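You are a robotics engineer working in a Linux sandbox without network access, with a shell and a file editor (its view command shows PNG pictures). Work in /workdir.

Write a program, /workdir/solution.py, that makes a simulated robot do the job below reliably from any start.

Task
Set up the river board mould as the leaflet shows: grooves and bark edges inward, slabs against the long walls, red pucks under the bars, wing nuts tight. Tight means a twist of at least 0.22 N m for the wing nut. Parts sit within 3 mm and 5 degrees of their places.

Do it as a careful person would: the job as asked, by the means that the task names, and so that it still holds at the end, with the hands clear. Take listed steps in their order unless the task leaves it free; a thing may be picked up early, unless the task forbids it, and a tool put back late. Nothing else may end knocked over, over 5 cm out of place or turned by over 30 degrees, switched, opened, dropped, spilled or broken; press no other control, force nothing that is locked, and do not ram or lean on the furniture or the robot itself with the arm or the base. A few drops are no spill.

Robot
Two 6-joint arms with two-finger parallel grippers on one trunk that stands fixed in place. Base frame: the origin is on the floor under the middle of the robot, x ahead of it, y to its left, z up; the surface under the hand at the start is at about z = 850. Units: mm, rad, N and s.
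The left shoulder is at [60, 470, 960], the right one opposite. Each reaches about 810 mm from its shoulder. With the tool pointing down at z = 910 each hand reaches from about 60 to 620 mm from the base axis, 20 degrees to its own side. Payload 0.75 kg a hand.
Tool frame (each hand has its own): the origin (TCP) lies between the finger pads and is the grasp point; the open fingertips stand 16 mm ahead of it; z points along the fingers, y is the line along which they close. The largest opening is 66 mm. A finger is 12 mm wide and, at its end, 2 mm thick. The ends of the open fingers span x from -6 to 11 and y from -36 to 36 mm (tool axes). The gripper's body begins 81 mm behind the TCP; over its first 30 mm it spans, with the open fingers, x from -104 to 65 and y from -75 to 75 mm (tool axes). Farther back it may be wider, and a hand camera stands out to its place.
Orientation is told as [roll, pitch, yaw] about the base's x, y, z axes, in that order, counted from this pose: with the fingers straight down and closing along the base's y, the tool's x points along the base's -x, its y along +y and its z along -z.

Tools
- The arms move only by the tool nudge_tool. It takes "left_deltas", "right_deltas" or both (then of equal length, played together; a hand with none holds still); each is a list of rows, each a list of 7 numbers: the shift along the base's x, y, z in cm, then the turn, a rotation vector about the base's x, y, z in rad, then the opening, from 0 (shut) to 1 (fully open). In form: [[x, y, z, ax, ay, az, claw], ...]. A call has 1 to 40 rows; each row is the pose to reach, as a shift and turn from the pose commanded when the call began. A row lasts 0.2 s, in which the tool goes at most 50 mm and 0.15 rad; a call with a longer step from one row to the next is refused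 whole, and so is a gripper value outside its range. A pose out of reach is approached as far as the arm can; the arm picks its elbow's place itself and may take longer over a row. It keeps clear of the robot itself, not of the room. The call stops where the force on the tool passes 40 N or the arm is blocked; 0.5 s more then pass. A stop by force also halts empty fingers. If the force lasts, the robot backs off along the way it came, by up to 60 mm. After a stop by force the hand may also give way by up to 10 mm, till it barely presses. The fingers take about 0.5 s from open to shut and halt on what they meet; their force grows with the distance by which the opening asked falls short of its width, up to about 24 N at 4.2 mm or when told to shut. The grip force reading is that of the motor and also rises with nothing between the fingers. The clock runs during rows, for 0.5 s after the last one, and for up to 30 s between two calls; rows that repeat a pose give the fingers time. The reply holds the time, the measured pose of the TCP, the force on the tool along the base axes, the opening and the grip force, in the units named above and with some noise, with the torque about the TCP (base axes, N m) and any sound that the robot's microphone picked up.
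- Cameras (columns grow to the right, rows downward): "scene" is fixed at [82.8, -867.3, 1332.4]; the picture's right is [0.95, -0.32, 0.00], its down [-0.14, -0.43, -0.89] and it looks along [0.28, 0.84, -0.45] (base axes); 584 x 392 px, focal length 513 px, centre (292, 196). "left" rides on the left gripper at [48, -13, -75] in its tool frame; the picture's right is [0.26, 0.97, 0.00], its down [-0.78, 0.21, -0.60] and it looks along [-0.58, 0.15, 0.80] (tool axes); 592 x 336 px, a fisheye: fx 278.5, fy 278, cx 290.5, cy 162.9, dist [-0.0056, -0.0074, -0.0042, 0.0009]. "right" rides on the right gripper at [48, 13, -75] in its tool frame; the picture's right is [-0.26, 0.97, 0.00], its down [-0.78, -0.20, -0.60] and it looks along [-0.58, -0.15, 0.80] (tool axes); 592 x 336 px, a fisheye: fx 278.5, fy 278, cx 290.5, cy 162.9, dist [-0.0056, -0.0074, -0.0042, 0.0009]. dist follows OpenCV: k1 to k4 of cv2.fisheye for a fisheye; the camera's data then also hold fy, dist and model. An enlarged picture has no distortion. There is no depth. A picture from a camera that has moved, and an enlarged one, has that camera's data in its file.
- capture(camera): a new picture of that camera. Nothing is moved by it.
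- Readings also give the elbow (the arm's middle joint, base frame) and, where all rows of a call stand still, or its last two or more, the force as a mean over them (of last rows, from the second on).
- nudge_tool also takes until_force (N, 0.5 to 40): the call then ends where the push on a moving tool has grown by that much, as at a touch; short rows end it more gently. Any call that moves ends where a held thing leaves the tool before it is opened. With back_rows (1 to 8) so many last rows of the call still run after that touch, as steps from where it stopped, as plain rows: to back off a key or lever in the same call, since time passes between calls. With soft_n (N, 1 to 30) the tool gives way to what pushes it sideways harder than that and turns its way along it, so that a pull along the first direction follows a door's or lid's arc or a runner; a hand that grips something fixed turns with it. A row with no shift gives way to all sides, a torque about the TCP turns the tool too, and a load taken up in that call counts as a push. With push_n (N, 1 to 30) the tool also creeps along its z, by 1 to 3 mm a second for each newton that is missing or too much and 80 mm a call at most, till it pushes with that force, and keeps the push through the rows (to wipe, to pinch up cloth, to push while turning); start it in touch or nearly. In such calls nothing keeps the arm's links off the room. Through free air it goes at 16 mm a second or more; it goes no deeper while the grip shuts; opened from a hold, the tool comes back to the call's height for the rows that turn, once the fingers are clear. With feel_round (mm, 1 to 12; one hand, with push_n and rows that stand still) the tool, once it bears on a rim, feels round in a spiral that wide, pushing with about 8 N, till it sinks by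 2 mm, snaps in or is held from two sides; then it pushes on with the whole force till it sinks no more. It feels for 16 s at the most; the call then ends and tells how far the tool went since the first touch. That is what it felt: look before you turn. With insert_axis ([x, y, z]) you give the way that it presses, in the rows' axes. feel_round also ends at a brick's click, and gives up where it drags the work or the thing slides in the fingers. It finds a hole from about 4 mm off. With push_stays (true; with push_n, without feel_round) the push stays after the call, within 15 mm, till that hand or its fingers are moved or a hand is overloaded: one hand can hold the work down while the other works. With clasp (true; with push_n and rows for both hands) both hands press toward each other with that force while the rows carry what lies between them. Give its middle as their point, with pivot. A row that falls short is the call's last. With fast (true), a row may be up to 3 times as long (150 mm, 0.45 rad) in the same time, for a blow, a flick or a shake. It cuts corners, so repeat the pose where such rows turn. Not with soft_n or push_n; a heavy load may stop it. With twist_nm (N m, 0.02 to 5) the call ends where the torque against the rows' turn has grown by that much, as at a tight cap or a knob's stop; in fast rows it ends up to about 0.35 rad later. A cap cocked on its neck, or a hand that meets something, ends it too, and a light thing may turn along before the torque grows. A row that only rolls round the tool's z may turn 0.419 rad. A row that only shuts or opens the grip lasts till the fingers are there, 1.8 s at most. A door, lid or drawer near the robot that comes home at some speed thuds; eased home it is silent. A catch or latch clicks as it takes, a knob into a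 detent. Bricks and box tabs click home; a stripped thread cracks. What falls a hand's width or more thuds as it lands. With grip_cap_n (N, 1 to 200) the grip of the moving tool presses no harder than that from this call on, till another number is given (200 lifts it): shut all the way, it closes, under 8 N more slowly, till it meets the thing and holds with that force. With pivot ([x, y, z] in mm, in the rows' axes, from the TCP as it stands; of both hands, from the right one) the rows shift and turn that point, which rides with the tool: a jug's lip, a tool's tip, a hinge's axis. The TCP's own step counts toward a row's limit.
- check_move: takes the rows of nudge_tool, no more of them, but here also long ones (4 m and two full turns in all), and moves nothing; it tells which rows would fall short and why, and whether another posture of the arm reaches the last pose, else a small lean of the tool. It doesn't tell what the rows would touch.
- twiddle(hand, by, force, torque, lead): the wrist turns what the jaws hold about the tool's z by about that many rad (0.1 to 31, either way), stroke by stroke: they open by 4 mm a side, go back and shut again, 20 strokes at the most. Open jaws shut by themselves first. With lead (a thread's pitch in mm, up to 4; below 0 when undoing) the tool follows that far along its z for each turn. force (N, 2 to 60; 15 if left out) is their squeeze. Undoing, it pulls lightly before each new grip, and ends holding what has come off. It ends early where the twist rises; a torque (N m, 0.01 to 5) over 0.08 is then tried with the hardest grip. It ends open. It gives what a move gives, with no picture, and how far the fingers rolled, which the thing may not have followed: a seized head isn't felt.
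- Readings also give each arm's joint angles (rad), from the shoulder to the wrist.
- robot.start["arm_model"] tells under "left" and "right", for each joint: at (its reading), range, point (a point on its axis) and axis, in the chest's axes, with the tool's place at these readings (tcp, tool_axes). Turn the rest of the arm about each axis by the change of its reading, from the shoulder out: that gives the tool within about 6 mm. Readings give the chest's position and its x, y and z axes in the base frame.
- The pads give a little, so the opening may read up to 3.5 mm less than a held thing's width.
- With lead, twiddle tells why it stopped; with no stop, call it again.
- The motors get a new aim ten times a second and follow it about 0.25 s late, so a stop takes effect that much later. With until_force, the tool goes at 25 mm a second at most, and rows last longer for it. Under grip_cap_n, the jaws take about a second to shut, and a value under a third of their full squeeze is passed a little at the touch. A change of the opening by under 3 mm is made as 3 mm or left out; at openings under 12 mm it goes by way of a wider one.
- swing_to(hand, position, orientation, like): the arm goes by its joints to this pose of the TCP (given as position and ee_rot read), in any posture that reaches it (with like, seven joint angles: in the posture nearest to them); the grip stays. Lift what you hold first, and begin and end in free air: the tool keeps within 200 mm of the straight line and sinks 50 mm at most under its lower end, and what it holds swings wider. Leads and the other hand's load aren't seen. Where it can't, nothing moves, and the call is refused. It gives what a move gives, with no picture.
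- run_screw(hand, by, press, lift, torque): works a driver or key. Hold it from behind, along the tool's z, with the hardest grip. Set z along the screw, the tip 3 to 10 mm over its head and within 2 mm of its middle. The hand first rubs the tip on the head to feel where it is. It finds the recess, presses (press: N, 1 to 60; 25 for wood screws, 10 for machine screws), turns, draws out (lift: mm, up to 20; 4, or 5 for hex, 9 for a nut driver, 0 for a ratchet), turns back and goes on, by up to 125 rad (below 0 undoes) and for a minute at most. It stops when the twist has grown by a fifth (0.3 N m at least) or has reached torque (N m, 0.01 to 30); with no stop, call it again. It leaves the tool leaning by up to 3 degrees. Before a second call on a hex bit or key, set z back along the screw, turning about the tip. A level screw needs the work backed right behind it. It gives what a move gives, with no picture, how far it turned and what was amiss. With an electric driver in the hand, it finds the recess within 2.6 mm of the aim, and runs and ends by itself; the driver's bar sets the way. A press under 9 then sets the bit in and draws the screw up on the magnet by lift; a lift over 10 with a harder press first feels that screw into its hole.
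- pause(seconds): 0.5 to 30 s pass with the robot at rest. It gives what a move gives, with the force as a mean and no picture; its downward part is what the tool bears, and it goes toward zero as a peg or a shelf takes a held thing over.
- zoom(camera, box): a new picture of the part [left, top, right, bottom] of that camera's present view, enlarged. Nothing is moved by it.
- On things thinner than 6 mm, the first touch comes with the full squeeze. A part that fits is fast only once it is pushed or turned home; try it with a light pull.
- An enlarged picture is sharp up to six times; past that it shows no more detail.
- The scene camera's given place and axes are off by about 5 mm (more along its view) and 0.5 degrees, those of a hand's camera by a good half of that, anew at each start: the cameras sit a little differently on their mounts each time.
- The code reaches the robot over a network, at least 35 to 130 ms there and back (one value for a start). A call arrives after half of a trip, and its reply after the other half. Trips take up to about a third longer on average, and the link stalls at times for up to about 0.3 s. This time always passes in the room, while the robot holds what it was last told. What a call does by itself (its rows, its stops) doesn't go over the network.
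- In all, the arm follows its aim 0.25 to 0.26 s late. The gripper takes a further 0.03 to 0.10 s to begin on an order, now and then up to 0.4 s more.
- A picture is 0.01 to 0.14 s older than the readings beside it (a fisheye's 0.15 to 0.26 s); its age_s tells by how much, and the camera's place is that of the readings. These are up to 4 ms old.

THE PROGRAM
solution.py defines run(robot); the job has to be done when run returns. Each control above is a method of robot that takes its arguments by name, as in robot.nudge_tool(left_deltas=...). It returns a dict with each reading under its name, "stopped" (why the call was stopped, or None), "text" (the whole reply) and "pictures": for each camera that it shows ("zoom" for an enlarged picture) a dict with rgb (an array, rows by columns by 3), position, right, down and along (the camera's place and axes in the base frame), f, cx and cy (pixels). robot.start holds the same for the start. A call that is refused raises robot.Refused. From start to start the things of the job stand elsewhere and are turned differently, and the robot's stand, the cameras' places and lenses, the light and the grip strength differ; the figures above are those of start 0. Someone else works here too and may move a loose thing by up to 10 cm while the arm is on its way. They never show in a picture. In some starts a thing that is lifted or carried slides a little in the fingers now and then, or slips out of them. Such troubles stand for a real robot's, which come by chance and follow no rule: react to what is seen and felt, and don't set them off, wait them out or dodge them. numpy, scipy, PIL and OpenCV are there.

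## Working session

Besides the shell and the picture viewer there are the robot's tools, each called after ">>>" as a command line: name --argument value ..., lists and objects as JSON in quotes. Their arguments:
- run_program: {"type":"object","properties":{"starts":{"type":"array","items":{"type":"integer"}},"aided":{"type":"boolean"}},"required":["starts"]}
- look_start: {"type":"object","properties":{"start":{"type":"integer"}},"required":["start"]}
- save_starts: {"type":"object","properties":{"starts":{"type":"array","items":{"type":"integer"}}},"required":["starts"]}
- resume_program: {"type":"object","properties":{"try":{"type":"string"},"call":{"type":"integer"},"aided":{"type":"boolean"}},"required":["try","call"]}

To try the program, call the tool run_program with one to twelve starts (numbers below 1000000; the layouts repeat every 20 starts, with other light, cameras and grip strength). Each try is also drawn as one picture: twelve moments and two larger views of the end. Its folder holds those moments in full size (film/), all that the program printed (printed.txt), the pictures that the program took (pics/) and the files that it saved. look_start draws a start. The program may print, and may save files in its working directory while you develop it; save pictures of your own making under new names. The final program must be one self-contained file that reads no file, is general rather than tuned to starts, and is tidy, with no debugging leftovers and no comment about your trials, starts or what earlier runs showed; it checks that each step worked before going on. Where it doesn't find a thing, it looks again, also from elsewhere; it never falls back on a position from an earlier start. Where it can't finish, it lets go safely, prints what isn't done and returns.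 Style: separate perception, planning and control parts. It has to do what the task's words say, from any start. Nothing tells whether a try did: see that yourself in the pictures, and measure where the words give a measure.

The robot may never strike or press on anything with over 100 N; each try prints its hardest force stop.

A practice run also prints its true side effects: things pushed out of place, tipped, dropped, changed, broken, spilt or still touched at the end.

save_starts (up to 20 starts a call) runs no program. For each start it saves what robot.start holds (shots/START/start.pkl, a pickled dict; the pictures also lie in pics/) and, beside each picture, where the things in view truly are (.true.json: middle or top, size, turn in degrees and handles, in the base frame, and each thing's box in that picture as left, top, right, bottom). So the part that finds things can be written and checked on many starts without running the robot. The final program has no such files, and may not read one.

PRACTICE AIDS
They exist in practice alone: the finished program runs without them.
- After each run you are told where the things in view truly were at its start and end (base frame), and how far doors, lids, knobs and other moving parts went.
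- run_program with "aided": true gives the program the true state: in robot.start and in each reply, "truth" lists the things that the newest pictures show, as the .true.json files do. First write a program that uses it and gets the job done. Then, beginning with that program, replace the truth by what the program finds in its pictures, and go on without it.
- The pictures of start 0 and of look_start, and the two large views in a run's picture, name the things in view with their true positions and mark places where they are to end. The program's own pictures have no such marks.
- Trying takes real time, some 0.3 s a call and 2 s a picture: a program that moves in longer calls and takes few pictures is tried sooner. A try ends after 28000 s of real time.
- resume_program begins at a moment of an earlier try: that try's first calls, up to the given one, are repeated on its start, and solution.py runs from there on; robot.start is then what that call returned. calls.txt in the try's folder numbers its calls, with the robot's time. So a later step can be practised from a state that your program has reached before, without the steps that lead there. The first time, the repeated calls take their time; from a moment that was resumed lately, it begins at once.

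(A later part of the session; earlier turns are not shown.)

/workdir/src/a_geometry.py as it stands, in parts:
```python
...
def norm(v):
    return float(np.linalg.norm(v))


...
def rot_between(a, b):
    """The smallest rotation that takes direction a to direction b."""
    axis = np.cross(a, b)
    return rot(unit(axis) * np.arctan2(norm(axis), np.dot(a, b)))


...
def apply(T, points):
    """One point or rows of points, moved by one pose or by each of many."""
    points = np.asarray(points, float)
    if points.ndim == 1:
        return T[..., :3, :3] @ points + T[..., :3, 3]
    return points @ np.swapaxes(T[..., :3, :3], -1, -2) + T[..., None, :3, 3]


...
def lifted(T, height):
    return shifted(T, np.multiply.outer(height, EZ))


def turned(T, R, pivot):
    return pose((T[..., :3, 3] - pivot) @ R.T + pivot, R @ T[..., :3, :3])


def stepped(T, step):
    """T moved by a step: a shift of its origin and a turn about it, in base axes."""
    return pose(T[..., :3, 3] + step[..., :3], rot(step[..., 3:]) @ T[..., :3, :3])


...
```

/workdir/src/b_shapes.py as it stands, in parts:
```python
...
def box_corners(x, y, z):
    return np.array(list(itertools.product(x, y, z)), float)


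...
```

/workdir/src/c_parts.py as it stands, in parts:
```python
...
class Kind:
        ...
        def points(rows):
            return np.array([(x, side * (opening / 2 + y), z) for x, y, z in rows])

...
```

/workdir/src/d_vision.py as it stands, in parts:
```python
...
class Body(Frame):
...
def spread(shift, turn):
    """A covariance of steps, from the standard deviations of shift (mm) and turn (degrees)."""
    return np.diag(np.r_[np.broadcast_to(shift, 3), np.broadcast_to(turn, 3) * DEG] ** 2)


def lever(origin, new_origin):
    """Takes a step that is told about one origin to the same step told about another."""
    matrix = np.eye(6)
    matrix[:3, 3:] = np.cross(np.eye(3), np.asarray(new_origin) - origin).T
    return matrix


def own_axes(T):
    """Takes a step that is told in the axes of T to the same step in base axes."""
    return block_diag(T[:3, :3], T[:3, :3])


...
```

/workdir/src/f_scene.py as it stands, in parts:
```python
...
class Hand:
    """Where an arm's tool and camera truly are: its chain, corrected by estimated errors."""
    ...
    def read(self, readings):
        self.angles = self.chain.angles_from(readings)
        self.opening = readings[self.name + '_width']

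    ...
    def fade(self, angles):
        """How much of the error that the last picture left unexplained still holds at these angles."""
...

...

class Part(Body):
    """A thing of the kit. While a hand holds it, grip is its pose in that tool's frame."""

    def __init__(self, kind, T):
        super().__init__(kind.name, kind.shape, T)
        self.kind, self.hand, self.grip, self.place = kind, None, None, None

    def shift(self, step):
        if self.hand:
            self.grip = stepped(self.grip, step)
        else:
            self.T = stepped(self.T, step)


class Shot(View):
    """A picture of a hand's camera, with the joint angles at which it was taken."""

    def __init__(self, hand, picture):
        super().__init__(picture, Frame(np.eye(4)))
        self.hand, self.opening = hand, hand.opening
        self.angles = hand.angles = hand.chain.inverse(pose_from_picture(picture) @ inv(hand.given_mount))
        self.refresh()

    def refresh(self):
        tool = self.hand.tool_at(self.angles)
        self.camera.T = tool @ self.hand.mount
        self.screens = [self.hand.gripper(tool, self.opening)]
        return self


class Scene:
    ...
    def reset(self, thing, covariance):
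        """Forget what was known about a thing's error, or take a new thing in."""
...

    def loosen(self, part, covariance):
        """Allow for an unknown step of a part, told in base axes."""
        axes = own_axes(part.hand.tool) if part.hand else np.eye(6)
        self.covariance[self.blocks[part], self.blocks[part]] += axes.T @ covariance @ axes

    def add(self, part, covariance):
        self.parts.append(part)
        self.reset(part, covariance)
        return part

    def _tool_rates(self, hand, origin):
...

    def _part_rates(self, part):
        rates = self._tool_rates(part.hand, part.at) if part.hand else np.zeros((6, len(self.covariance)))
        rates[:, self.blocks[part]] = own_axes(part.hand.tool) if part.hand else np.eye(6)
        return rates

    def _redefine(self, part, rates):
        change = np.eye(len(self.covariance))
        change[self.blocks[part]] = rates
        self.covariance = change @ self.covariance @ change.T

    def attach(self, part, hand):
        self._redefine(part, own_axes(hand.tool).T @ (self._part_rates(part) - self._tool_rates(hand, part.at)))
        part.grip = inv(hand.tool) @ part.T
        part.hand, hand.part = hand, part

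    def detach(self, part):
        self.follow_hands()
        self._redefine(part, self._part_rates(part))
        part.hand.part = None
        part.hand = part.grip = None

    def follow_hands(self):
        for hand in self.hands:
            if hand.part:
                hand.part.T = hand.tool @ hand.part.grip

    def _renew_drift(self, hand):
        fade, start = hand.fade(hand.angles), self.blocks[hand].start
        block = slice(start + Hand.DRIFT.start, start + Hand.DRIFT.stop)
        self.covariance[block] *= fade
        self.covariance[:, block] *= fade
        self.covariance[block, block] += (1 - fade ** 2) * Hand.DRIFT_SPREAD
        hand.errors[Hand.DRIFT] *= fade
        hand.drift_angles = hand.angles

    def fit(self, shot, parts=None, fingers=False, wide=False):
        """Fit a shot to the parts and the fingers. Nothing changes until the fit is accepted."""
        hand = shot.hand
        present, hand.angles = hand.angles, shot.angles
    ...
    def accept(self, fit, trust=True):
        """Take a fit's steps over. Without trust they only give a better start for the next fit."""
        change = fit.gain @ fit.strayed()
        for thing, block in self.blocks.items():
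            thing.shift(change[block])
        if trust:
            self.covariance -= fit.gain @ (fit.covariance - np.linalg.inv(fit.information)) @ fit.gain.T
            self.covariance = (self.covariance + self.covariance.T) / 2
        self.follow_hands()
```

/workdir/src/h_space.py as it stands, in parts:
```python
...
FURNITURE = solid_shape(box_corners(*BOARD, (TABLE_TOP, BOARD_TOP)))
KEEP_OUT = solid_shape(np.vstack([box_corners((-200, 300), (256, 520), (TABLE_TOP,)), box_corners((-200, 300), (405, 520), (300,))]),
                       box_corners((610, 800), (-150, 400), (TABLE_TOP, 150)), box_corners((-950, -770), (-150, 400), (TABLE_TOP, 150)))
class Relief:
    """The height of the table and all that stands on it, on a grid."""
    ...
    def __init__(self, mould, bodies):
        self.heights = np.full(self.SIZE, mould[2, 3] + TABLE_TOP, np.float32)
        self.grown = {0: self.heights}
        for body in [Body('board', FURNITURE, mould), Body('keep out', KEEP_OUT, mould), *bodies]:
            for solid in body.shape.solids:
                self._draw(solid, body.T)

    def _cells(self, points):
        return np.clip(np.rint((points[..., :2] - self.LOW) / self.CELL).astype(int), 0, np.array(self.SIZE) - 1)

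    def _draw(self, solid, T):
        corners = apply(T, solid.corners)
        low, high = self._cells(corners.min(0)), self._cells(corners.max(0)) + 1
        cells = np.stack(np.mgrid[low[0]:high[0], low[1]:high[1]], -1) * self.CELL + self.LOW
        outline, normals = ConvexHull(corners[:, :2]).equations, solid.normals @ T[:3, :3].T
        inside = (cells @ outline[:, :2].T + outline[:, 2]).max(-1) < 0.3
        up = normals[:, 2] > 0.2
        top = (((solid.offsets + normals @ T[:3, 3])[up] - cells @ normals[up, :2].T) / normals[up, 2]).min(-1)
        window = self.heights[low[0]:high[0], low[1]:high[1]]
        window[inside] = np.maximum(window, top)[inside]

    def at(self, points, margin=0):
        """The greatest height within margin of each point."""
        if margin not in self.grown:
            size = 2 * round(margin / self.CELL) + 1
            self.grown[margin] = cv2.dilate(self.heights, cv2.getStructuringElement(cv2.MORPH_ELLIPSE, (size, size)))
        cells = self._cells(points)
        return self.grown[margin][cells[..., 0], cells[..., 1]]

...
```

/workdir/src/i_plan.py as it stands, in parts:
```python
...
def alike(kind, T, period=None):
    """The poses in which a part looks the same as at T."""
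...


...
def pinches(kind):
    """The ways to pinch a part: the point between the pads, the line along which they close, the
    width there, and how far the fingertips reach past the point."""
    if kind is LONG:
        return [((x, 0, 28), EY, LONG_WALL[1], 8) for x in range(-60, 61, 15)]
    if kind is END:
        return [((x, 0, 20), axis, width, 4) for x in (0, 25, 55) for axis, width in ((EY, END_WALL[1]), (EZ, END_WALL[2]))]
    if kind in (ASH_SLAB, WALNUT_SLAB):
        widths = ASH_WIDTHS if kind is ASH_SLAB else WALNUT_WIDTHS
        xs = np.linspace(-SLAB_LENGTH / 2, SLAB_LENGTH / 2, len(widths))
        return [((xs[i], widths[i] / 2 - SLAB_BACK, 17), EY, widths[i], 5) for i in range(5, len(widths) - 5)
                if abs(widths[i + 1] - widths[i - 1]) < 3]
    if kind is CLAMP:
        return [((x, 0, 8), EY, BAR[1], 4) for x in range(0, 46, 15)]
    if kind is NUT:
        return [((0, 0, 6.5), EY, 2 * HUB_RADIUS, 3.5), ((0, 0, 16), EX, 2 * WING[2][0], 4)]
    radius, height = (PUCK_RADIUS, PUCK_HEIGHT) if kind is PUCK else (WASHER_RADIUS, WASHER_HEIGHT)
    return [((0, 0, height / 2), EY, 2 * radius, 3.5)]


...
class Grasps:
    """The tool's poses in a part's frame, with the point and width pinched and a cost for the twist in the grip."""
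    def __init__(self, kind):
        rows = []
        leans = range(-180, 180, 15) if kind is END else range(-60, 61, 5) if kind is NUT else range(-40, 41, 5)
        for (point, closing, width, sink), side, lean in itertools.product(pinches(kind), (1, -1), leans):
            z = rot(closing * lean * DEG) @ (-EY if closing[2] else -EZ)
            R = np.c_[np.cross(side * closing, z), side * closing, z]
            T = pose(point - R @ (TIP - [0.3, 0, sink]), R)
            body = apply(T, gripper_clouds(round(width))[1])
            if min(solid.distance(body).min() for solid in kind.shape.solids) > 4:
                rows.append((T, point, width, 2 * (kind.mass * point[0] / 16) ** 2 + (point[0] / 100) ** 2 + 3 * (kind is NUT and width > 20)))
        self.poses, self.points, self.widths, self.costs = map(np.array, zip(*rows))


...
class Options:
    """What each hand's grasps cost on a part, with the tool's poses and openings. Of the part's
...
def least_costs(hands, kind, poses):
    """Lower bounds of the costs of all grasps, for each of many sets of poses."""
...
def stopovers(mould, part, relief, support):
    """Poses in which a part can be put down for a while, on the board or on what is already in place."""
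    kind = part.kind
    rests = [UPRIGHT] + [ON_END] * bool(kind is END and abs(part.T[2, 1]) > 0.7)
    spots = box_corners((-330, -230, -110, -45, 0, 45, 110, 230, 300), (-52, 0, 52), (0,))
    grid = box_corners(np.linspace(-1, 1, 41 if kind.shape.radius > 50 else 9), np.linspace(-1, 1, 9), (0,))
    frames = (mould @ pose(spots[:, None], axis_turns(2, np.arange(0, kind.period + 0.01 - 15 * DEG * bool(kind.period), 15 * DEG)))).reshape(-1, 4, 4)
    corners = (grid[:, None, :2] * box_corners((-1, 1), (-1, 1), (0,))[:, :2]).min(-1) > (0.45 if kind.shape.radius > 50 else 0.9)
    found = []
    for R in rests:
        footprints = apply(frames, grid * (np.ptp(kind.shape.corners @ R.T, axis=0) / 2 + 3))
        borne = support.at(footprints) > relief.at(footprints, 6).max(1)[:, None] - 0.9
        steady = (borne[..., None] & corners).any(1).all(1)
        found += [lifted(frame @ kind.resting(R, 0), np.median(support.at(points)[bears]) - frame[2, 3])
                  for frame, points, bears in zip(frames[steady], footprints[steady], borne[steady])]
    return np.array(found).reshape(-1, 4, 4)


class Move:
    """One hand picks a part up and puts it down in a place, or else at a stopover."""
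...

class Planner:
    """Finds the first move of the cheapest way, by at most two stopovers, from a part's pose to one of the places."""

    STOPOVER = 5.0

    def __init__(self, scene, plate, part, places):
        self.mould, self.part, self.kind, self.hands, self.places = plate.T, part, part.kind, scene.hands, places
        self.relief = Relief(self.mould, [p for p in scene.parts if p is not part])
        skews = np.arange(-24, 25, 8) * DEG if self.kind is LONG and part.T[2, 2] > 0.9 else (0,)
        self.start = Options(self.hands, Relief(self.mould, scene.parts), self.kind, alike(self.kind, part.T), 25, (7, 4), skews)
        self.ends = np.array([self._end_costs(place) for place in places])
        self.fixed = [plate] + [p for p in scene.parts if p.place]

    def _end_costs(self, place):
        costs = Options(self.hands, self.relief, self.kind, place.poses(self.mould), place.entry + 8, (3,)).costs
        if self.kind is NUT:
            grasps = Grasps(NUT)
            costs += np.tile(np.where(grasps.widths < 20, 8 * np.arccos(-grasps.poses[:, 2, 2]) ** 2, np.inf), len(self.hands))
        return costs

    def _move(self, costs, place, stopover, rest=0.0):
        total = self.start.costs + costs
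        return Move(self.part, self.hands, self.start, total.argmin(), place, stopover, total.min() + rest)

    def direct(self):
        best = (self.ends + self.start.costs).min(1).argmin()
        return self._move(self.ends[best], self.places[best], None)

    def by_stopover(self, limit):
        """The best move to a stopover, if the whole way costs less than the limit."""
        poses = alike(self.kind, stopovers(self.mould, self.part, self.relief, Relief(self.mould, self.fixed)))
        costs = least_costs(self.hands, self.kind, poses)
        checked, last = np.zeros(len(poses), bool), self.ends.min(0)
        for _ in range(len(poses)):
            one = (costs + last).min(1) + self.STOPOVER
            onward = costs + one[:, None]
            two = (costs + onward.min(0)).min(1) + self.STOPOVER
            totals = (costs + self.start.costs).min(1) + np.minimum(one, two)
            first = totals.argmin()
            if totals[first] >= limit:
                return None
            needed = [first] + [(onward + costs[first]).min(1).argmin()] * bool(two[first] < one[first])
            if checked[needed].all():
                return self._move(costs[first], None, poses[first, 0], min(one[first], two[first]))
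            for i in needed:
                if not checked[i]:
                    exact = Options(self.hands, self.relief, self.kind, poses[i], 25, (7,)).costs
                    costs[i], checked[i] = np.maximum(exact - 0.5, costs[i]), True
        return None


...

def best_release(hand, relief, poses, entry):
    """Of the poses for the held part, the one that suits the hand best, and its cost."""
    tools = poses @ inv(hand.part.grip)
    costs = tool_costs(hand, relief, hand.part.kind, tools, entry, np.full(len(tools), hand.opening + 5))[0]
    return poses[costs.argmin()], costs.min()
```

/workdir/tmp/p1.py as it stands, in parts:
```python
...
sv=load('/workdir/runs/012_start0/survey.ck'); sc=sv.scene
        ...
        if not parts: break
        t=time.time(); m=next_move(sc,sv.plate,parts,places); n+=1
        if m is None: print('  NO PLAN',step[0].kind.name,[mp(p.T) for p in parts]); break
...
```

```bash
cd /workdir; python3 - <<'EOF'
s=open('src/i_plan.py').read()
a=s.index('class Planner:'); b=s.index('def best_release')
s=s[:a]+'''class Planner:
    """Finds the first move of the cheapest way, by at most two stopovers, from a part's pose to one of the places."""

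    STOPOVER = 5.0

    def __init__(self, scene, plate, kind, places):
        self.scene, self.mould, self.kind, self.hands, self.places = scene, plate.T, kind, scene.hands, places
        self.fixed = [plate] + [p for p in scene.parts if p.place]
        self.parts = [p for p in scene.parts if p.kind is kind and not p.place]
        relief = Relief(self.mould, [p for p in scene.parts if p not in self.parts])
        self.ends = np.array([self._end_costs(relief, place) for place in places])

    def _end_costs(self, relief, place):
        costs = Options(self.hands, relief, self.kind, place.poses(self.mould), place.entry + 8, (3,)).costs
        if self.kind is NUT:
            grasps = Grasps(NUT)
            costs += np.tile(np.where(grasps.widths < 20, 8 * np.arccos(-grasps.poses[:, 2, 2]) ** 2, np.inf), len(self.hands))
        return costs

    def _start(self, relief, part):
        skews = np.arange(-24, 25, 8) * DEG if self.kind is LONG and part.T[2, 2] > 0.9 else (0,)
        return Options(self.hands, relief, self.kind, alike(self.kind, part.T), 25, (7, 4), skews)

    def _direct(self, part, start):
        totals = self.ends + start.costs
        place, choice = np.unravel_index(totals.argmin(), totals.shape)
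        return Move(part, self.hands, start, choice, self.places[place], None, totals.min())

    def _by_stopover(self, part, start, limit):
        """The best move to a stopover, if the whole way costs less than the limit. Stopovers are
        rated by lower bounds, and checked in full only when they are on the best way."""
        relief = Relief(self.mould, [p for p in self.scene.parts if p is not part])
        poses = alike(self.kind, stopovers(self.mould, part, relief, Relief(self.mould, self.fixed)))
        costs, checked, last = least_costs(self.hands, self.kind, poses), np.zeros(len(poses), bool), self.ends.min(0)
        while len(poses):
            one = (costs + last).min(1) + self.STOPOVER
            onward = costs + one[:, None]
            two = (costs + onward.min(0)).min(1) + self.STOPOVER
            totals = (costs + start.costs).min(1) + np.minimum(one, two)
            first = totals.argmin()
            if totals[first] >= limit:
                break
            needed = [first] + [(onward + costs[first]).min(1).argmin()] * bool(two[first] < one[first])
            if checked[needed].all():
                return Move(part, self.hands, start, (costs[first] + start.costs).argmin(), None, poses[first, 0], totals[first])
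            for i in needed:
                if not checked[i]:
                    exact = Options(self.hands, relief, self.kind, poses[i], 25, (7,)).costs
                    costs[i], checked[i] = np.maximum(exact - 0.5, costs[i]), True
        return None

    def next_move(self):
        """The move to make next, or None if no part can be brought to a place."""
        relief, starts, best = Relief(self.mould, self.scene.parts), {}, None
        for part in sorted(self.parts, key=lambda part: norm(part.at - self.mould[:3, 3])):
            starts[part] = self._start(relief, part)
            move = self._direct(part, starts[part])
            best = move if best is None or move.cost < best.cost else best
            if best.cost < self.ends.min() + 1.5:
                break
        for part, start in sorted(starts.items(), key=lambda item: item[1].costs.min()):
            if start.costs.min() + self.ends.min() + self.STOPOVER + 2 < best.cost:
                best = self._by_stopover(part, start, best.cost - 1) or best
        return best if best and np.isfinite(best.cost) else None


'''+s[b:]
s=s.replace("itertools.product(pinches(kind), (1, -1), leans)","itertools.product(pinches(kind), (1, -1) if kind.period == 2 * np.pi or kind is CLAMP else (1,), leans)")
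s=s.replace("    spots = box_corners((-330, -230, -110, -45, 0, 45, 110, 230, 300), (-52, 0, 52), (0,))\n",
"    spots = box_corners((-330, -230, -110, -40, 0, 40, 110, 230, 280, 330), (-85, -47, 0, 47), (0,))\n")
s=s.replace("for x in (0, 25, 55) for axis","for x in (-55, -25, 0, 25, 55) for axis")
open('src/i_plan.py','w').write(s)
s=open('tmp/p1.py').read()
s=s.replace("m=next_move(sc,sv.plate,parts,places)","k=parts[0].kind; m=Planner(sc,sv.plate,k,[q for q in places if q.kind is k]).next_move()")
open('tmp/p1.py','w').write(s)
EOF
python3 tmp/p1.py 50 100 f; python3 tmp/p1.py 50 0 wb;  python3 -m cProfile -s tottime tmp/p1.py 50 -50 | head -60 | cut -c1-190
```

```text
long wall   l (0,150,-17 yaw -0 up [ 0. -0.  1.]) -> (0,-88,0 yaw 0 up [0. 0. 1.]) P c 1.7/0.2 pt 0 w 25 op 52 lean 22 skew -16 cam 14 bend 0.74 t 0.7
long wall   l (0,210,-17 yaw -180 up [0. 0. 1.]) -> (0,88,-0 yaw -180 up [-0. -0.  1.]) P c 4.9/0.6 pt -15 w 25 op 58 lean 38 skew -24 cam 27 bend 0.55 t 0.3
end wall    l (-461,-45,-18 yaw 124 up [-0.  0.  1.]) -> (-150,0,-0 yaw -90 up [-0.  0.  1.]) P c 0.8/0.2 pt -0 w 20 op 34 lean 15 skew 2 cam 15 bend 1.41 t 0.5
end wall    l (-571,77,-19 yaw 34 up [0. 1. 0.]) -> (-19,-90,121 yaw 147 up [1. 0. 0.]) s c 13.1/2.5 pt 0 w 40 op 54 lean 30 skew 0 cam -30 bend 0.86 t 0.7
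end wall    l (-19,-90,121 yaw 147 up [1. 0. 0.]) -> (150,0,40 yaw -90 up [-0.  0. -1.]) P c 4.0/1.5 pt -0 w 20 op 34 lean 60 skew 0 cam 60 bend 2.00 t 0.3
walnut slab l (-235,55,-17 yaw -90 up [-0. -0.  1.]) -> (0,-29,-0 yaw 0 up [0. 0. 1.]) P c 2.1/0.1 pt -0 w 54 op 66 lean 5 skew -0 cam 5 bend 1.43 t 0.4
ash slab    l (-328,55,-17 yaw -90 up [ 0. -0.  1.]) -> (0,28,0 yaw -180 up [-0. -0.  1.]) P c 1.0/0.2 pt -14 w 44 op 58 lean 0 skew 0 cam 0 bend 1.27 t 0.3
puck        r (342,10,-17 yaw 96 up [0. 0. 1.]) -> (80,54,25 yaw -120 up [-0.  0.  1.]) P c 1.7/1.1 pt 0 w 30 op 44 lean 30 skew 0 cam 30 bend 1.02 t 0.8
puck        r (346,91,-17 yaw 93 up [0. 0. 1.]) -> (80,-54,25 yaw -165 up [-0. -0.  1.]) P c 1.8/1.3 pt 0 w 30 op 44 lean 25 skew 0 cam 25 bend 0.79 t 0.8
puck        r (342,-60,-17 yaw 96 up [0. 0. 1.]) -> (330,-85,-17 yaw 0 up [0. 0. 1.]) s c 8.1/0.1 pt -0 w 30 op 44 lean 10 skew 0 cam 10 bend 1.62 t 1.0
puck        l (330,-85,-17 yaw 0 up [0. 0. 1.]) -> (-80,-54,25 yaw 60 up [ 0. -0.  1.]) P c 3.3/1.0 pt 0 w 30 op 44 lean 40 skew 0 cam 40 bend 0.66 t 0.5
puck        r (373,208,-17 yaw 96 up [0. 0. 1.]) -> (330,-85,-17 yaw -150 up [-0.  0.  1.]) s c 9.8/0.1 pt -0 w 30 op 44 lean 10 skew -0 cam 10 bend 0.84 t 0.7
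puck        l (330,-85,-17 yaw -150 up [-0.  0.  1.]) -> (-80,53,25 yaw -30 up [0. 0. 1.]) P c 5.0/1.6 pt -0 w 30 op 44 lean 40 skew 0 cam 40 bend 0.66 t 0.4
bar         r (282,35,-17 yaw -90 up [-0.  0.  1.]) -> (80,0,40 yaw -90 up [-0.  0.  1.]) P c 4.1/2.2 pt 30 w 28 op 42 lean 35 skew 0 cam 35 bend 1.72 t 0.5
bar         r (222,35,-17 yaw -90 up [-0. -0.  1.]) -> (280,-47,-17 yaw 45 up [ 0. -0.  1.]) s c 6.7/0.2 pt -0 w 28 op 42 lean 15 skew -0 cam 15 bend 1.19 t 0.6
bar         l (280,-47,-17 yaw 45 up [ 0. -0.  1.]) -> (-80,-0,40 yaw 90 up [ 0. -0.  1.]) P c 1.9/0.6 pt -15 w 28 op 42 lean 30 skew 0 cam 30 bend 0.70 t 0.3
washer      r (395,10,-9 yaw 94 up [0. 0. 1.]) -> (80,-88,56 yaw -60 up [0. 0. 1.]) P c 0.6/0.4 pt 0 w 24 op 38 lean 15 skew 0 cam 15 bend 1.44 t 0.6
washer      r (396,-60,-9 yaw 93 up [0. 0. 1.]) -> (80,88,56 yaw -45 up [0. 0. 1.]) P c 2.1/1.3 pt 0 w 24 op 38 lean 35 skew 0 cam 35 bend 1.41 t 0.6
washer      r (395,80,-9 yaw 103 up [0. 0. 1.]) -> (280,-85,-17 yaw 45 up [ 0. -0.  1.]) s c 6.7/0.3 pt 0 w 24 op 38 lean 10 skew 0 cam 10 bend 1.32 t 1.2
washer      l (280,-85,-17 yaw 45 up [ 0. -0.  1.]) -> (-80,-87,56 yaw -180 up [-0. -0.  1.]) P c 1.9/0.4 pt 0 w 24 op 38 lean 25 skew 0 cam 25 bend 0.55 t 0.6
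washer      r (395,150,-9 yaw 96 up [0. 0. 1.]) -> (280,-85,-17 yaw 120 up [-0. -0.  1.]) s c 6.7/0.3 pt -0 w 24 op 38 lean 10 skew -0 cam 10 bend 1.26 t 1.0
washer      l (280,-85,-17 yaw 120 up [-0. -0.  1.]) -> (-80,88,56 yaw -150 up [-0.  0.  1.]) P c 1.9/0.4 pt -0 w 24 op 38 lean 25 skew 0 cam 25 bend 0.55 t 0.5
wing nut    r (458,-60,-17 yaw 180 up [0. 0. 1.]) -> (80,-88,65 yaw -45 up [0. 0. 1.]) P c 1.0/0.6 pt 0 w 16 op 30 lean 15 skew 0 cam 15 bend 1.93 t 0.9
wing nut    r (458,10,-17 yaw 180 up [0. 0. 1.]) -> (80,88,65 yaw -45 up [0. 0. 1.]) P c 6.1/1.6 pt 0 w 16 op 24 lean 35 skew 0 cam 35 bend 1.56 t 0.6
wing nut    r (468,41,-9 yaw -29 up [-0.  1. -0.]) -> (230,-85,-17 yaw -165 up [-0. -0.  1.]) s c 17.6/2.7 pt -0 w 41 op 55 lean 40 skew 2 cam -40 bend 2.04 t 1.0
wing nut    l (230,-85,-17 yaw -165 up [-0. -0.  1.]) -> (-80,-87,65 yaw -15 up [0. 0. 1.]) P c 2.3/0.6 pt -0 w 16 op 30 lean 15 skew 0 cam -15 bend 0.60 t 0.5
26 moves 16.089542627334595
long wall   r (0,150,-17 yaw -0 up [ 0. -0.  1.]) -> (-0,-88,0 yaw 0 up [0. 0. 1.]) P c 10.3/0.8 pt 60 w 25 op 39 lean 35 skew -0 cam 35 bend 0.54 t 0.8
long wall   r (0,210,-17 yaw 0 up [-0. -0.  1.]) -> (-40,0,-0 yaw 15 up [0. 0. 1.]) s c 22.3/1.0 pt 30 w 25 op 58 lean 46 skew 24 cam 36 bend 0.50 t 0.8
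long wall   l (-40,0,-0 yaw 15 up [0. 0. 1.]) -> (-40,0,-0 yaw -165 up [-0. -0.  1.]) s c 9.2/0.2 pt 15 w 25 op 39 lean 5 skew -0 cam 5 bend 0.76 t 1.0
long wall   r (-40,0,-0 yaw -165 up [-0. -0.  1.]) -> (0,88,-0 yaw -180 up [-0. -0.  1.]) P c 4.8/1.1 pt -30 w 25 op 52 lean 38 skew 16 cam 33 bend 1.06 t 0.7
end wall    l (-461,-45,-18 yaw 124 up [-0.  0.  1.]) -> (-150,0,-0 yaw 90 up [ 0. -0.  1.]) P c 0.7/0.2 pt -0 w 20 op 34 lean 15 skew -2 cam 15 bend 1.93 t 0.4
long wall   r (0,150,-17 yaw -0 up [ 0. -0.  1.]) -> (-0,-88,0 yaw 0 up [0. 0. 1.]) P c 3.6/0.2 pt 0 w 25 op 58 lean 28 skew 24 cam 14 bend 0.57 t 0.8
long wall   r (0,210,-17 yaw -180 up [0. 0. 1.]) -> (0,88,0 yaw -180 up [-0. -0.  1.]) P c 5.6/0.8 pt -30 w 25 op 52 lean 38 skew 16 cam 33 bend 0.51 t 0.3
end wall    l (-461,-45,-18 yaw 124 up [-0.  0.  1.]) -> (-150,0,0 yaw 90 up [ 0. -0.  1.]) P c 0.7/0.2 pt -0 w 20 op 34 lean 15 skew -2 cam 15 bend 1.91 t 0.5
end wall    l (-536,135,-24 yaw 126 up [-0.1 -0.1  1. ]) -> (-40,0,-0 yaw -15 up [0. 0. 1.]) s c 6.1/0.4 pt 0 w 20 op 34 lean 11 skew 5 cam 10 bend 1.03 t 0.6
end wall    r (-40,0,-0 yaw -15 up [0. 0. 1.]) -> (150,-0,0 yaw -90 up [-0.  0.  1.]) P c 0.7/0.2 pt -0 w 20 op 34 lean 15 skew 0 cam 15 bend 0.69 t 0.3
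walnut slab l (-235,55,-17 yaw -90 up [-0. -0.  1.]) -> (-0,-29,0 yaw 0 up [0. 0. 1.]) P c 7.3/1.8 pt -42 w 51 op 59 lean 5 skew -0 cam -5 bend 0.53 t 0.6
ash slab    l (-328,55,-17 yaw -90 up [ 0. -0.  1.]) -> (0,28,0 yaw -180 up [-0. -0.  1.]) P c 5.4/4.1 pt -14 w 44 op 58 lean 30 skew -0 cam 30 bend 1.67 t 0.6
puck        r (342,10,-17 yaw 96 up [0. 0. 1.]) -> (80,54,25 yaw -120 up [-0.  0.  1.]) P c 0.3/0.1 pt 0 w 30 op 44 lean 10 skew 0 cam 10 bend 1.69 t 0.8
puck        r (342,-60,-17 yaw 96 up [0. 0. 1.]) -> (80,-54,25 yaw 75 up [ 0. -0.  1.]) P c 0.3/0.1 pt -0 w 30 op 44 lean 10 skew 0 cam 10 bend 1.93 t 0.5
puck        r (346,91,-17 yaw 93 up [0. 0. 1.]) -> (-80,53,25 yaw -120 up [-0.  0.  1.]) P c 2.2/0.9 pt 0 w 30 op 44 lean 35 skew 0 cam 35 bend 1.04 t 0.5
puck        r (373,208,-17 yaw 96 up [0. 0. 1.]) -> (-80,-54,25 yaw -165 up [-0. -0.  1.]) P c 2.8/2.4 pt -0 w 30 op 44 lean 25 skew -0 cam 25 bend 0.82 t 0.3
bar         r (222,35,-17 yaw -90 up [-0. -0.  1.]) -> (80,0,40 yaw -90 up [-0.  0.  1.]) P c 0.3/0.2 pt -0 w 28 op 42 lean 15 skew -0 cam 15 bend 1.69 t 0.4
bar         r (282,35,-17 yaw -90 up [-0.  0.  1.]) -> (0,-0,40 yaw 75 up [ 0. -0.  1.]) s c 6.1/0.5 pt 0 w 28 op 42 lean 20 skew -0 cam 20 bend 1.32 t 0.5
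bar         l (0,-0,40 yaw 75 up [ 0. -0.  1.]) -> (-80,-0,40 yaw 90 up [ 0. -0.  1.]) P c 1.1/0.6 pt 0 w 28 op 42 lean 30 skew 0 cam 30 bend 0.90 t 0.3
washer      r (395,10,-9 yaw 94 up [0. 0. 1.]) -> (80,-88,56 yaw -15 up [0. 0. 1.]) P c 0.4/0.3 pt 0 w 24 op 38 lean 10 skew 0 cam 10 bend 1.74 t 0.5
washer      r (396,-60,-9 yaw 93 up [0. 0. 1.]) -> (80,88,56 yaw -105 up [-0.  0.  1.]) P c 0.5/0.3 pt 0 w 24 op 38 lean 10 skew 0 cam 10 bend 2.01 t 0.4
washer      r (395,80,-9 yaw 103 up [0. 0. 1.]) -> (-80,-87,56 yaw -15 up [0. 0. 1.]) P c 0.7/0.5 pt 0 w 24 op 38 lean 20 skew 0 cam 20 bend 1.31 t 0.4
washer      r (395,150,-9 yaw 96 up [0. 0. 1.]) -> (-80,88,56 yaw 90 up [ 0. -0.  1.]) P c 2.7/1.6 pt -0 w 24 op 38 lean 40 skew -0 cam 40 bend 1.77 t 0.3
wing nut    r (458,10,-17 yaw 180 up [0. 0. 1.]) -> (80,-88,65 yaw 0 up [0. 0. 1.]) P c 1.5/0.1 pt 0 w 16 op 24 lean 5 skew -0 cam 5 bend 1.93 t 0.8
wing nut    r (458,-60,-17 yaw 180 up [0. 0. 1.]) -> (80,88,65 yaw -90 up [-0.  0.  1.]) P c 0.6/0.3 pt 0 w 16 op 30 lean 10 skew 0 cam 10 bend 2.17 t 0.5
wing nut    r (468,41,-9 yaw -29 up [-0.  1. -0.]) -> (230,-85,-17 yaw -165 up [-0. -0.  1.]) s c 17.1/2.7 pt 0 w 41 op 55 lean 40 skew 2 cam -40 bend 2.31 t 3.3
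wing nut    r (230,-85,-17 yaw -165 up [-0. -0.  1.]) -> (-80,-87,65 yaw 135 up [-0. -0.  1.]) P c 1.5/0.3 pt -0 w 16 op 30 lean 20 skew 0 cam 20 bend 2.02 t 0.5
22 moves 13.57707929611206
         3104118 function calls (3089296 primitive calls) in 14.587 seconds

   Ordered by: internal time

   ncalls  tottime  percall  cumtime  percall filename:lineno(function)
    66081    2.357    0.000    2.357    0.000 {method 'reduce' of 'numpy.ufunc' objects}
     3289    1.784    0.001    4.247    0.001 h_space.py:27(_draw)
     9734    1.469    0.000    2.401    0.000 h_space.py:24(_cells)
      276    0.753    0.003    0.753    0.003 {dilate}
    16288    0.715    0.000    0.747    0.000 _methods.py:98(_clip)
     8007    0.711    0.000    0.739    0.000 a_geometry.py:66(apply)
     3156    0.545    0.000    3.582    0.001 h_space.py:38(at)
     6432    0.529    0.000    1.288    0.000 e_arm.py:53(frames)
    44195    0.336    0.000    0.379    0.000 e_arm.py:13(axis_turns)
       19    0.312    0.016    0.312    0.016 {imdecode}
    18953    0.288    0.000    0.311    0.000 shape_base.py:380(stack)
     2100    0.263    0.000    1.527    0.001 f_scene.py:43(_joint_terms)
     2770    0.256    0.000    3.860    0.001 h_space.py:46(rise)
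    33507    0.227    0.000    0.227    0.000 {method 'astype' of 'numpy.ndarray' objects}
     2800    0.224    0.000    0.392    0.000 e_arm.py:76(inverse)
     7708    0.184    0.000    0.484    0.000 numeric.py:1556(cross)
     3289    0.154    0.000    0.247    0.000 _index_tricks_impl.py:147(__getitem__)
     6432    0.132    0.000    0.650    0.000 f_scene.py:32(_torques)
    48444    0.109    0.000    0.170    0.000 numeric.py:1420(normalize_axis_tuple)
     6970    0.099    0.000    0.106    0.000 a_geometry.py:33(rot)
     7483    0.085    0.000    0.143    0.000 function_base.py:26(linspace)
    13345    0.083    0.000    0.161    0.000 a_geometry.py:55(pose)
    24218    0.078    0.000    0.284    0.000 numeric.py:1482(moveaxis)
     8411    0.071    0.000    0.101    0.000 _stride_tricks_impl.py:340(_broadcast_to)
      453    0.070    0.000    0.165    0.000 b_shapes.py:10(__init__)
     2100    0.067    0.000    2.298    0.001 f_scene.py:57(tool_at)
     3289    0.063    0.000    0.081    0.000 numeric.py:1779(indices)
     4077    0.063    0.000    0.227    0.000 b_shapes.py:53(distance)
    26828    0.061    0.000    0.082    0.000 _twodim_base_impl.py:176(eye)
     2251    0.060    0.000    0.060    0.000 {built-in method numpy._core._multiarray_umath.c_einsum}
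      339    0.056    0.000    5.012    0.015 i_plan.py:90(fitting)
    88454    0.056    0.000    0.056    0.000 {built-in method numpy.zeros}
```

```bash
cd /workdir; python3 - <<'EOF'
def sub(path,a,b):
    s=open(path).read(); assert s.count(a)==1,(path,a,s.count(a)); open(path,'w').write(s.replace(a,b))
sub('src/i_plan.py',"np.ptp(kind.shape.corners @ R.T, axis=0) / 2 + 3))","np.ptp(kind.shape.corners @ R.T, axis=0) / 2 + (5 if R is UPRIGHT else 18)))")
sub('src/h_space.py','''        for body in [Body('board', FURNITURE, mould), Body('keep out', KEEP_OUT, mould), *bodies]:
            for solid in body.shape.solids:
                self._draw(solid, body.T)
''','''        for shape, T in [(FURNITURE, mould), (KEEP_OUT, mould), *((body.shape, body.T) for body in bodies)]:
            for solid in shape.solids:
                self._draw(solid, T)
''')
s=open('src/h_space.py').read()
a=s.index('    def _draw'); b=s.index('    def at(')
s=s[:a]+'''    def _draw(self, solid, T):
        corners = apply(T, solid.corners)
        low, high = self._cells(corners.min(0)), self._cells(corners.max(0)) + 1
        xs, ys = ((np.arange(a, b) * self.CELL + start).astype(np.float32) for a, b, start in zip(low, high, self.LOW))
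        xs, normals = xs[:, None], solid.normals @ T[:3, :3].T
        inside = functools.reduce(np.logical_and, (a * xs + c < 0.3 - b * ys for a, b, c in ConvexHull(corners[:, :2]).equations.tolist()))
        tops = ((d - a * xs - b * ys) / c for a, b, c, d in np.c_[normals, solid.offsets + normals @ T[:3, 3]].tolist() if c > 0.2)
        window = self.heights[low[0]:high[0], low[1]:high[1]]
        np.maximum(window, functools.reduce(np.minimum, tops), out=window, where=inside)

'''+s[b:]
s=s.replace("return np.clip(np.rint((points[..., :2] - self.LOW) / self.CELL).astype(int), 0, np.array(self.SIZE) - 1)",
"return np.array([np.clip((points[..., i] - self.LOW[i]) / self.CELL + 0.5, 0, self.SIZE[i] - 1).astype(np.int32) for i in (0, 1)])")
s=s.replace("""        cells = self._cells(points)
        return self.grown[margin][cells[..., 0], cells[..., 1]]""","""        return self.grown[margin][tuple(self._cells(points))]""")
open('src/h_space.py','w').write(s)

s=open('src/f_scene.py').read()
a=s.index('class Part(Body)'); b=s.index('class Shot(View)')
s=s[:a]+'''class Part(Body):
    """A thing of the kit. While a hand holds it, grip is its pose in that tool's frame. Once it is
    in its place, it goes wherever its base goes."""

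    def __init__(self, kind, T):
        super().__init__(kind.name, kind.shape, T)
        self.kind, self.hand, self.grip, self.base, self.place = kind, None, None, None, None

    def shift(self, step):
        if self.hand:
            self.grip = stepped(self.grip, step)
        else:
            self.T = stepped(self.T, step)


'''+s[b:]
a=s.index('    def loosen(self'); b=s.index('    def add(self')
s=s[:a]+'''    def loosen(self, part, covariance, pivot=None):
        """Allow for an unknown step of a part about a pivot, told in the tool's frame if it is held."""
        arm = np.eye(6) if pivot is None else lever(pivot, (part.grip if part.hand else part.T)[:3, 3])
        self.covariance[self.blocks[part], self.blocks[part]] += arm @ covariance @ arm.T

    def loosen_hand(self, hand, covariance):
        self._renew_drift(hand)
        self.covariance[self._drift_block(hand), self._drift_block(hand)] += covariance

'''+s[b:]
a=s.index('    def _part_rates'); b=s.index('    def follow_hands')
s=s[:a]+'''    def _part_rates(self, part):
        rates = self._tool_rates(part.hand, part.at) if part.hand else np.zeros((6, len(self.covariance)))
        rates[:, self.blocks[part]] = own_axes(part.hand.tool) if part.hand else np.eye(6)
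        if part.base:
            rates[:, self.blocks[part.base]] = lever(part.base.at, part.at)
        return rates

    def _redefine(self, part, rates):
        change = np.eye(len(self.covariance))
        change[self.blocks[part]] = rates
        self.covariance = change @ self.covariance @ change.T

    def attach(self, part, hand, grip):
        part.hand, part.grip, part.base, part.place, hand.part = hand, grip, None, None, part
        self.reset(part, spread(0.01, 0.01))
        self.follow_hands()

    def detach(self, part):
        self.follow_hands()
        self._redefine(part, self._part_rates(part))
        part.hand.part = None
        part.hand = part.grip = None

    def set_level(self, part, T):
        """Take it as known that a part has the height and the tilt of T."""
        centre = apply(part.T, part.shape.centre)
        part.T = turned(part.T, rot_between(part.T[:3, :3] @ T[2, :3], EZ), centre)
        part.T = lifted(part.T, apply(T, part.shape.centre)[2] - centre[2])
        rates = np.zeros((6, len(self.covariance)))
        rates[:, self.blocks[part]] = np.diag([1, 1, 0, 0, 0, 1])
        self._redefine(part, rates)
        self.loosen(part, spread([0, 0, 0.3], [0.15, 0.15, 0]))

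    def fix(self, part, base, place):
        part.base, part.place = base, place
        self.reset(part, spread([0.5, 0.5, 0.2], [0.1, 0.1, 30 / part.shape.radius]))

'''+s[b:]
s=s.replace('''        fade, start = hand.fade(hand.angles), self.blocks[hand].start
        block = slice(start + Hand.DRIFT.start, start + Hand.DRIFT.stop)
''','''        fade, block = hand.fade(hand.angles), self._drift_block(hand)
''')
s=s.replace('''    def _renew_drift(self, hand):''','''    def _drift_block(self, hand):
        return slice(self.blocks[hand].start + Hand.DRIFT.start, self.blocks[hand].start + Hand.DRIFT.stop)

    def _renew_drift(self, hand):''')
s=s.replace('''        for thing, block in self.blocks.items():
            thing.shift(change[block])
''','''        for thing, block in self.blocks.items():
            thing.shift(change[block])
        for part in self.parts:
            if part.base:
                part.shift(lever(part.base.at, part.at) @ change[self.blocks[part.base]])
''')
open('src/f_scene.py','w').write(s)
EOF
python3 tmp/p1.py 50 100 f | tail -25 | cut -c1-170 | egrep "end|moves"; sed -n 1,40p runs/012_start0/log.txt | cut -c1-150 | head -5; cat tmp/s4.py
```

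```text
end wall    l (-461,-45,-18 yaw 124 up [-0.  0.  1.]) -> (-150,0,-0 yaw -90 up [-0.  0.  1.]) P c 0.8/0.2 pt -0 w 20 op 34 lean 15 skew 2 cam 15 bend 1.41 t 0.2
end wall    l (-571,77,-19 yaw 34 up [0. 1. 0.]) -> (21,-5,81 yaw 147 up [1. 0. 0.]) s c 13.1/2.5 pt 0 w 40 op 54 lean 30 skew 0 cam -30 bend 0.86 t 0.3
end wall    r (21,-5,81 yaw 147 up [1. 0. 0.]) -> (150,-0,0 yaw -90 up [-0.  0.  1.]) P c 4.4/1.5 pt 0 w 20 op 34 lean 60 skew -0 cam 60 bend 0.89 t 0.2
walnut slab l (-235,55,-17 yaw -90 up [-0. -0.  1.]) -> (0,-29,-0 yaw 0 up [0. 0. 1.]) P c 2.1/0.1 pt -0 w 54 op 66 lean 5 skew -0 cam 5 bend 1.43 t 0.2
ash slab    l (-328,55,-17 yaw -90 up [ 0. -0.  1.]) -> (0,28,0 yaw -180 up [-0. -0.  1.]) P c 1.0/0.2 pt -14 w 44 op 58 lean 0 skew 0 cam 0 bend 1.27 t 0.2
puck        r (342,10,-17 yaw 96 up [0. 0. 1.]) -> (80,54,25 yaw -120 up [-0.  0.  1.]) P c 1.7/1.1 pt 0 w 30 op 44 lean 30 skew 0 cam 30 bend 1.02 t 0.6
puck        r (346,91,-17 yaw 93 up [0. 0. 1.]) -> (80,-54,25 yaw -165 up [-0. -0.  1.]) P c 1.8/1.3 pt 0 w 30 op 44 lean 25 skew 0 cam 25 bend 0.79 t 0.4
puck        r (342,-60,-17 yaw 96 up [0. 0. 1.]) -> (330,-85,-17 yaw 0 up [0. 0. 1.]) s c 8.1/0.1 pt -0 w 30 op 44 lean 10 skew 0 cam 10 bend 1.62 t 0.5
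puck        l (330,-85,-17 yaw 0 up [0. 0. 1.]) -> (-80,-54,25 yaw 60 up [ 0. -0.  1.]) P c 3.3/1.0 pt 0 w 30 op 44 lean 40 skew 0 cam 40 bend 0.66 t 0.3
puck        r (373,208,-17 yaw 96 up [0. 0. 1.]) -> (330,-85,-17 yaw -150 up [-0.  0.  1.]) s c 9.8/0.1 pt -0 w 30 op 44 lean 10 skew -0 cam 10 bend 0.84 t 0.3
puck        l (330,-85,-17 yaw -150 up [-0.  0.  1.]) -> (-80,53,25 yaw -30 up [0. 0. 1.]) P c 5.0/1.6 pt -0 w 30 op 44 lean 40 skew 0 cam 40 bend 0.66 t 0.2
bar         r (282,35,-17 yaw -90 up [-0.  0.  1.]) -> (80,0,40 yaw -90 up [-0.  0.  1.]) P c 4.1/2.2 pt 30 w 28 op 42 lean 35 skew 0 cam 35 bend 1.72 t 0.2
bar         r (222,35,-17 yaw -90 up [-0. -0.  1.]) -> (280,-47,-17 yaw 45 up [ 0. -0.  1.]) s c 6.7/0.2 pt -0 w 28 op 42 lean 15 skew -0 cam 15 bend 1.19 t 0.4
bar         l (280,-47,-17 yaw 45 up [ 0. -0.  1.]) -> (-80,-0,40 yaw 90 up [ 0. -0.  1.]) P c 1.9/0.6 pt -15 w 28 op 42 lean 30 skew 0 cam 30 bend 0.70 t 0.2
washer      r (395,10,-9 yaw 94 up [0. 0. 1.]) -> (80,-88,56 yaw -60 up [0. 0. 1.]) P c 0.6/0.4 pt 0 w 24 op 38 lean 15 skew 0 cam 15 bend 1.44 t 0.5
washer      r (396,-60,-9 yaw 93 up [0. 0. 1.]) -> (80,88,56 yaw -45 up [0. 0. 1.]) P c 2.1/1.3 pt 0 w 24 op 38 lean 35 skew 0 cam 35 bend 1.41 t 0.6
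washer      r (395,80,-9 yaw 103 up [0. 0. 1.]) -> (280,-85,-17 yaw 90 up [ 0. -0.  1.]) s c 6.7/0.3 pt 0 w 24 op 38 lean 10 skew 0 cam 10 bend 1.32 t 0.6
washer      l (280,-85,-17 yaw 90 up [ 0. -0.  1.]) -> (-80,-87,56 yaw -135 up [-0.  0.  1.]) P c 1.9/0.4 pt 0 w 24 op 38 lean 25 skew 0 cam 25 bend 0.55 t 0.3
washer      r (395,150,-9 yaw 96 up [0. 0. 1.]) -> (280,-85,-17 yaw 165 up [-0. -0.  1.]) s c 6.7/0.3 pt -0 w 24 op 38 lean 10 skew -0 cam 10 bend 1.26 t 0.4
washer      l (280,-85,-17 yaw 165 up [-0. -0.  1.]) -> (-80,88,56 yaw -105 up [-0.  0.  1.]) P c 1.9/0.4 pt -0 w 24 op 38 lean 25 skew 0 cam 25 bend 0.55 t 0.2
wing nut    r (458,-60,-17 yaw 180 up [0. 0. 1.]) -> (80,-88,65 yaw -45 up [0. 0. 1.]) P c 1.0/0.6 pt 0 w 16 op 30 lean 15 skew 0 cam 15 bend 1.93 t 0.5
wing nut    r (458,10,-17 yaw 180 up [0. 0. 1.]) -> (80,88,65 yaw -45 up [0. 0. 1.]) P c 6.1/1.6 pt 0 w 16 op 24 lean 35 skew 0 cam 35 bend 1.56 t 0.3
wing nut    r (468,41,-9 yaw -29 up [-0.  1. -0.]) -> (230,-85,-17 yaw -165 up [-0. -0.  1.]) s c 17.6/2.7 pt -0 w 41 op 55 lean 40 skew 2 cam -40 bend 2.04 t 0.6
wing nut    l (230,-85,-17 yaw -165 up [-0. -0.  1.]) -> (-80,-87,65 yaw -15 up [0. 0. 1.]) P c 2.3/0.6 pt -0 w 16 op 30 lean 15 skew 0 cam -15 bend 0.60 t 0.3
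26 moves 9.128268957138062
[3 6s 4r]    learn right 0.98 130 [ 4.2  1.8 -3.8  0.1 -0.1 -0.2]
[5 11s 6r]    learn right 0.87 131 [-0.2  0.1 -0.2  0.   0.  -0. ]
[7 16s 9r]    learn right 0.98 131 [ 0.   0.1 -0.  -0.  -0.  -0. ]
[7 16s 9r] plate 0.86553555727005 [385.  45. 879.] -96.0
[7 16s 9r]    learn right 0.9 263 [-0. -0. -0. -0.  0.  0.]
import sys; sys.path.insert(0,'/workdir/tmp')
from s1 import *
import devlog; devlog.L.out=sys.stdout
def survey(p):
    sc,shots=load(p+'/survey.pkl')
    out=devlog.L.out; devlog.L.out=None
    for h in sc.hands:
        for s in [s for s in shots if s.hand is h][3:6]: learn(sc,s,[],True)
    score,T=find_plate([s.refresh() for s in shots if s.hand.name=='right'][:6])
    plate=sc.add(Part(BASE_PLATE,T),spread([25,25,0.02],[0.02,0.02,5]))
    for h in sc.hands[::-1]:
        for s in [s for s in shots if s.hand is h]:
            if len(Edges(s.refresh(),[plate]))>120:
                sc.accept(sc.fit(s,wide=True),False); learn(sc,s)
    devlog.L.out=out
    board=plate.at[2]-17
    c=apply(plate.T,box_corners((-720,490),(-120,280),(0,)))[:,:2]
    for kind in (LONG,CLAMP,WALNUT_SLAB,ASH_SLAB,PUCK,END,WASHER,NUT):
        [s.refresh() for s in shots]
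        if kind is NUT: c=apply(plate.T,box_corners(*BOARD,(0,)))[:,:2]
        for b in seek(kind,shots,c.min(0),c.max(0),[board+h for h in kind.heights],list(sc.parts),kind.count):
            part=Part(kind,b.T); sc.add(part,resting_spread(part))
    for s in shots: learn(sc,s)
    return sc,shots
if __name__=='__main__':
    sc,shots=survey(sys.argv[1])
    for p in sc.parts: print(p.name,apply(p.T,p.shape.centre),round(heading(p.T[:3,0])/DEG,1),round(angle_between(p.T[:3,2],EZ)/DEG,1))
    mont([draw(shots[i].refresh(),sc.parts) for i in (3,4,6,7,8,9,14,19)],'tmp/a.png',4,0.67)
```

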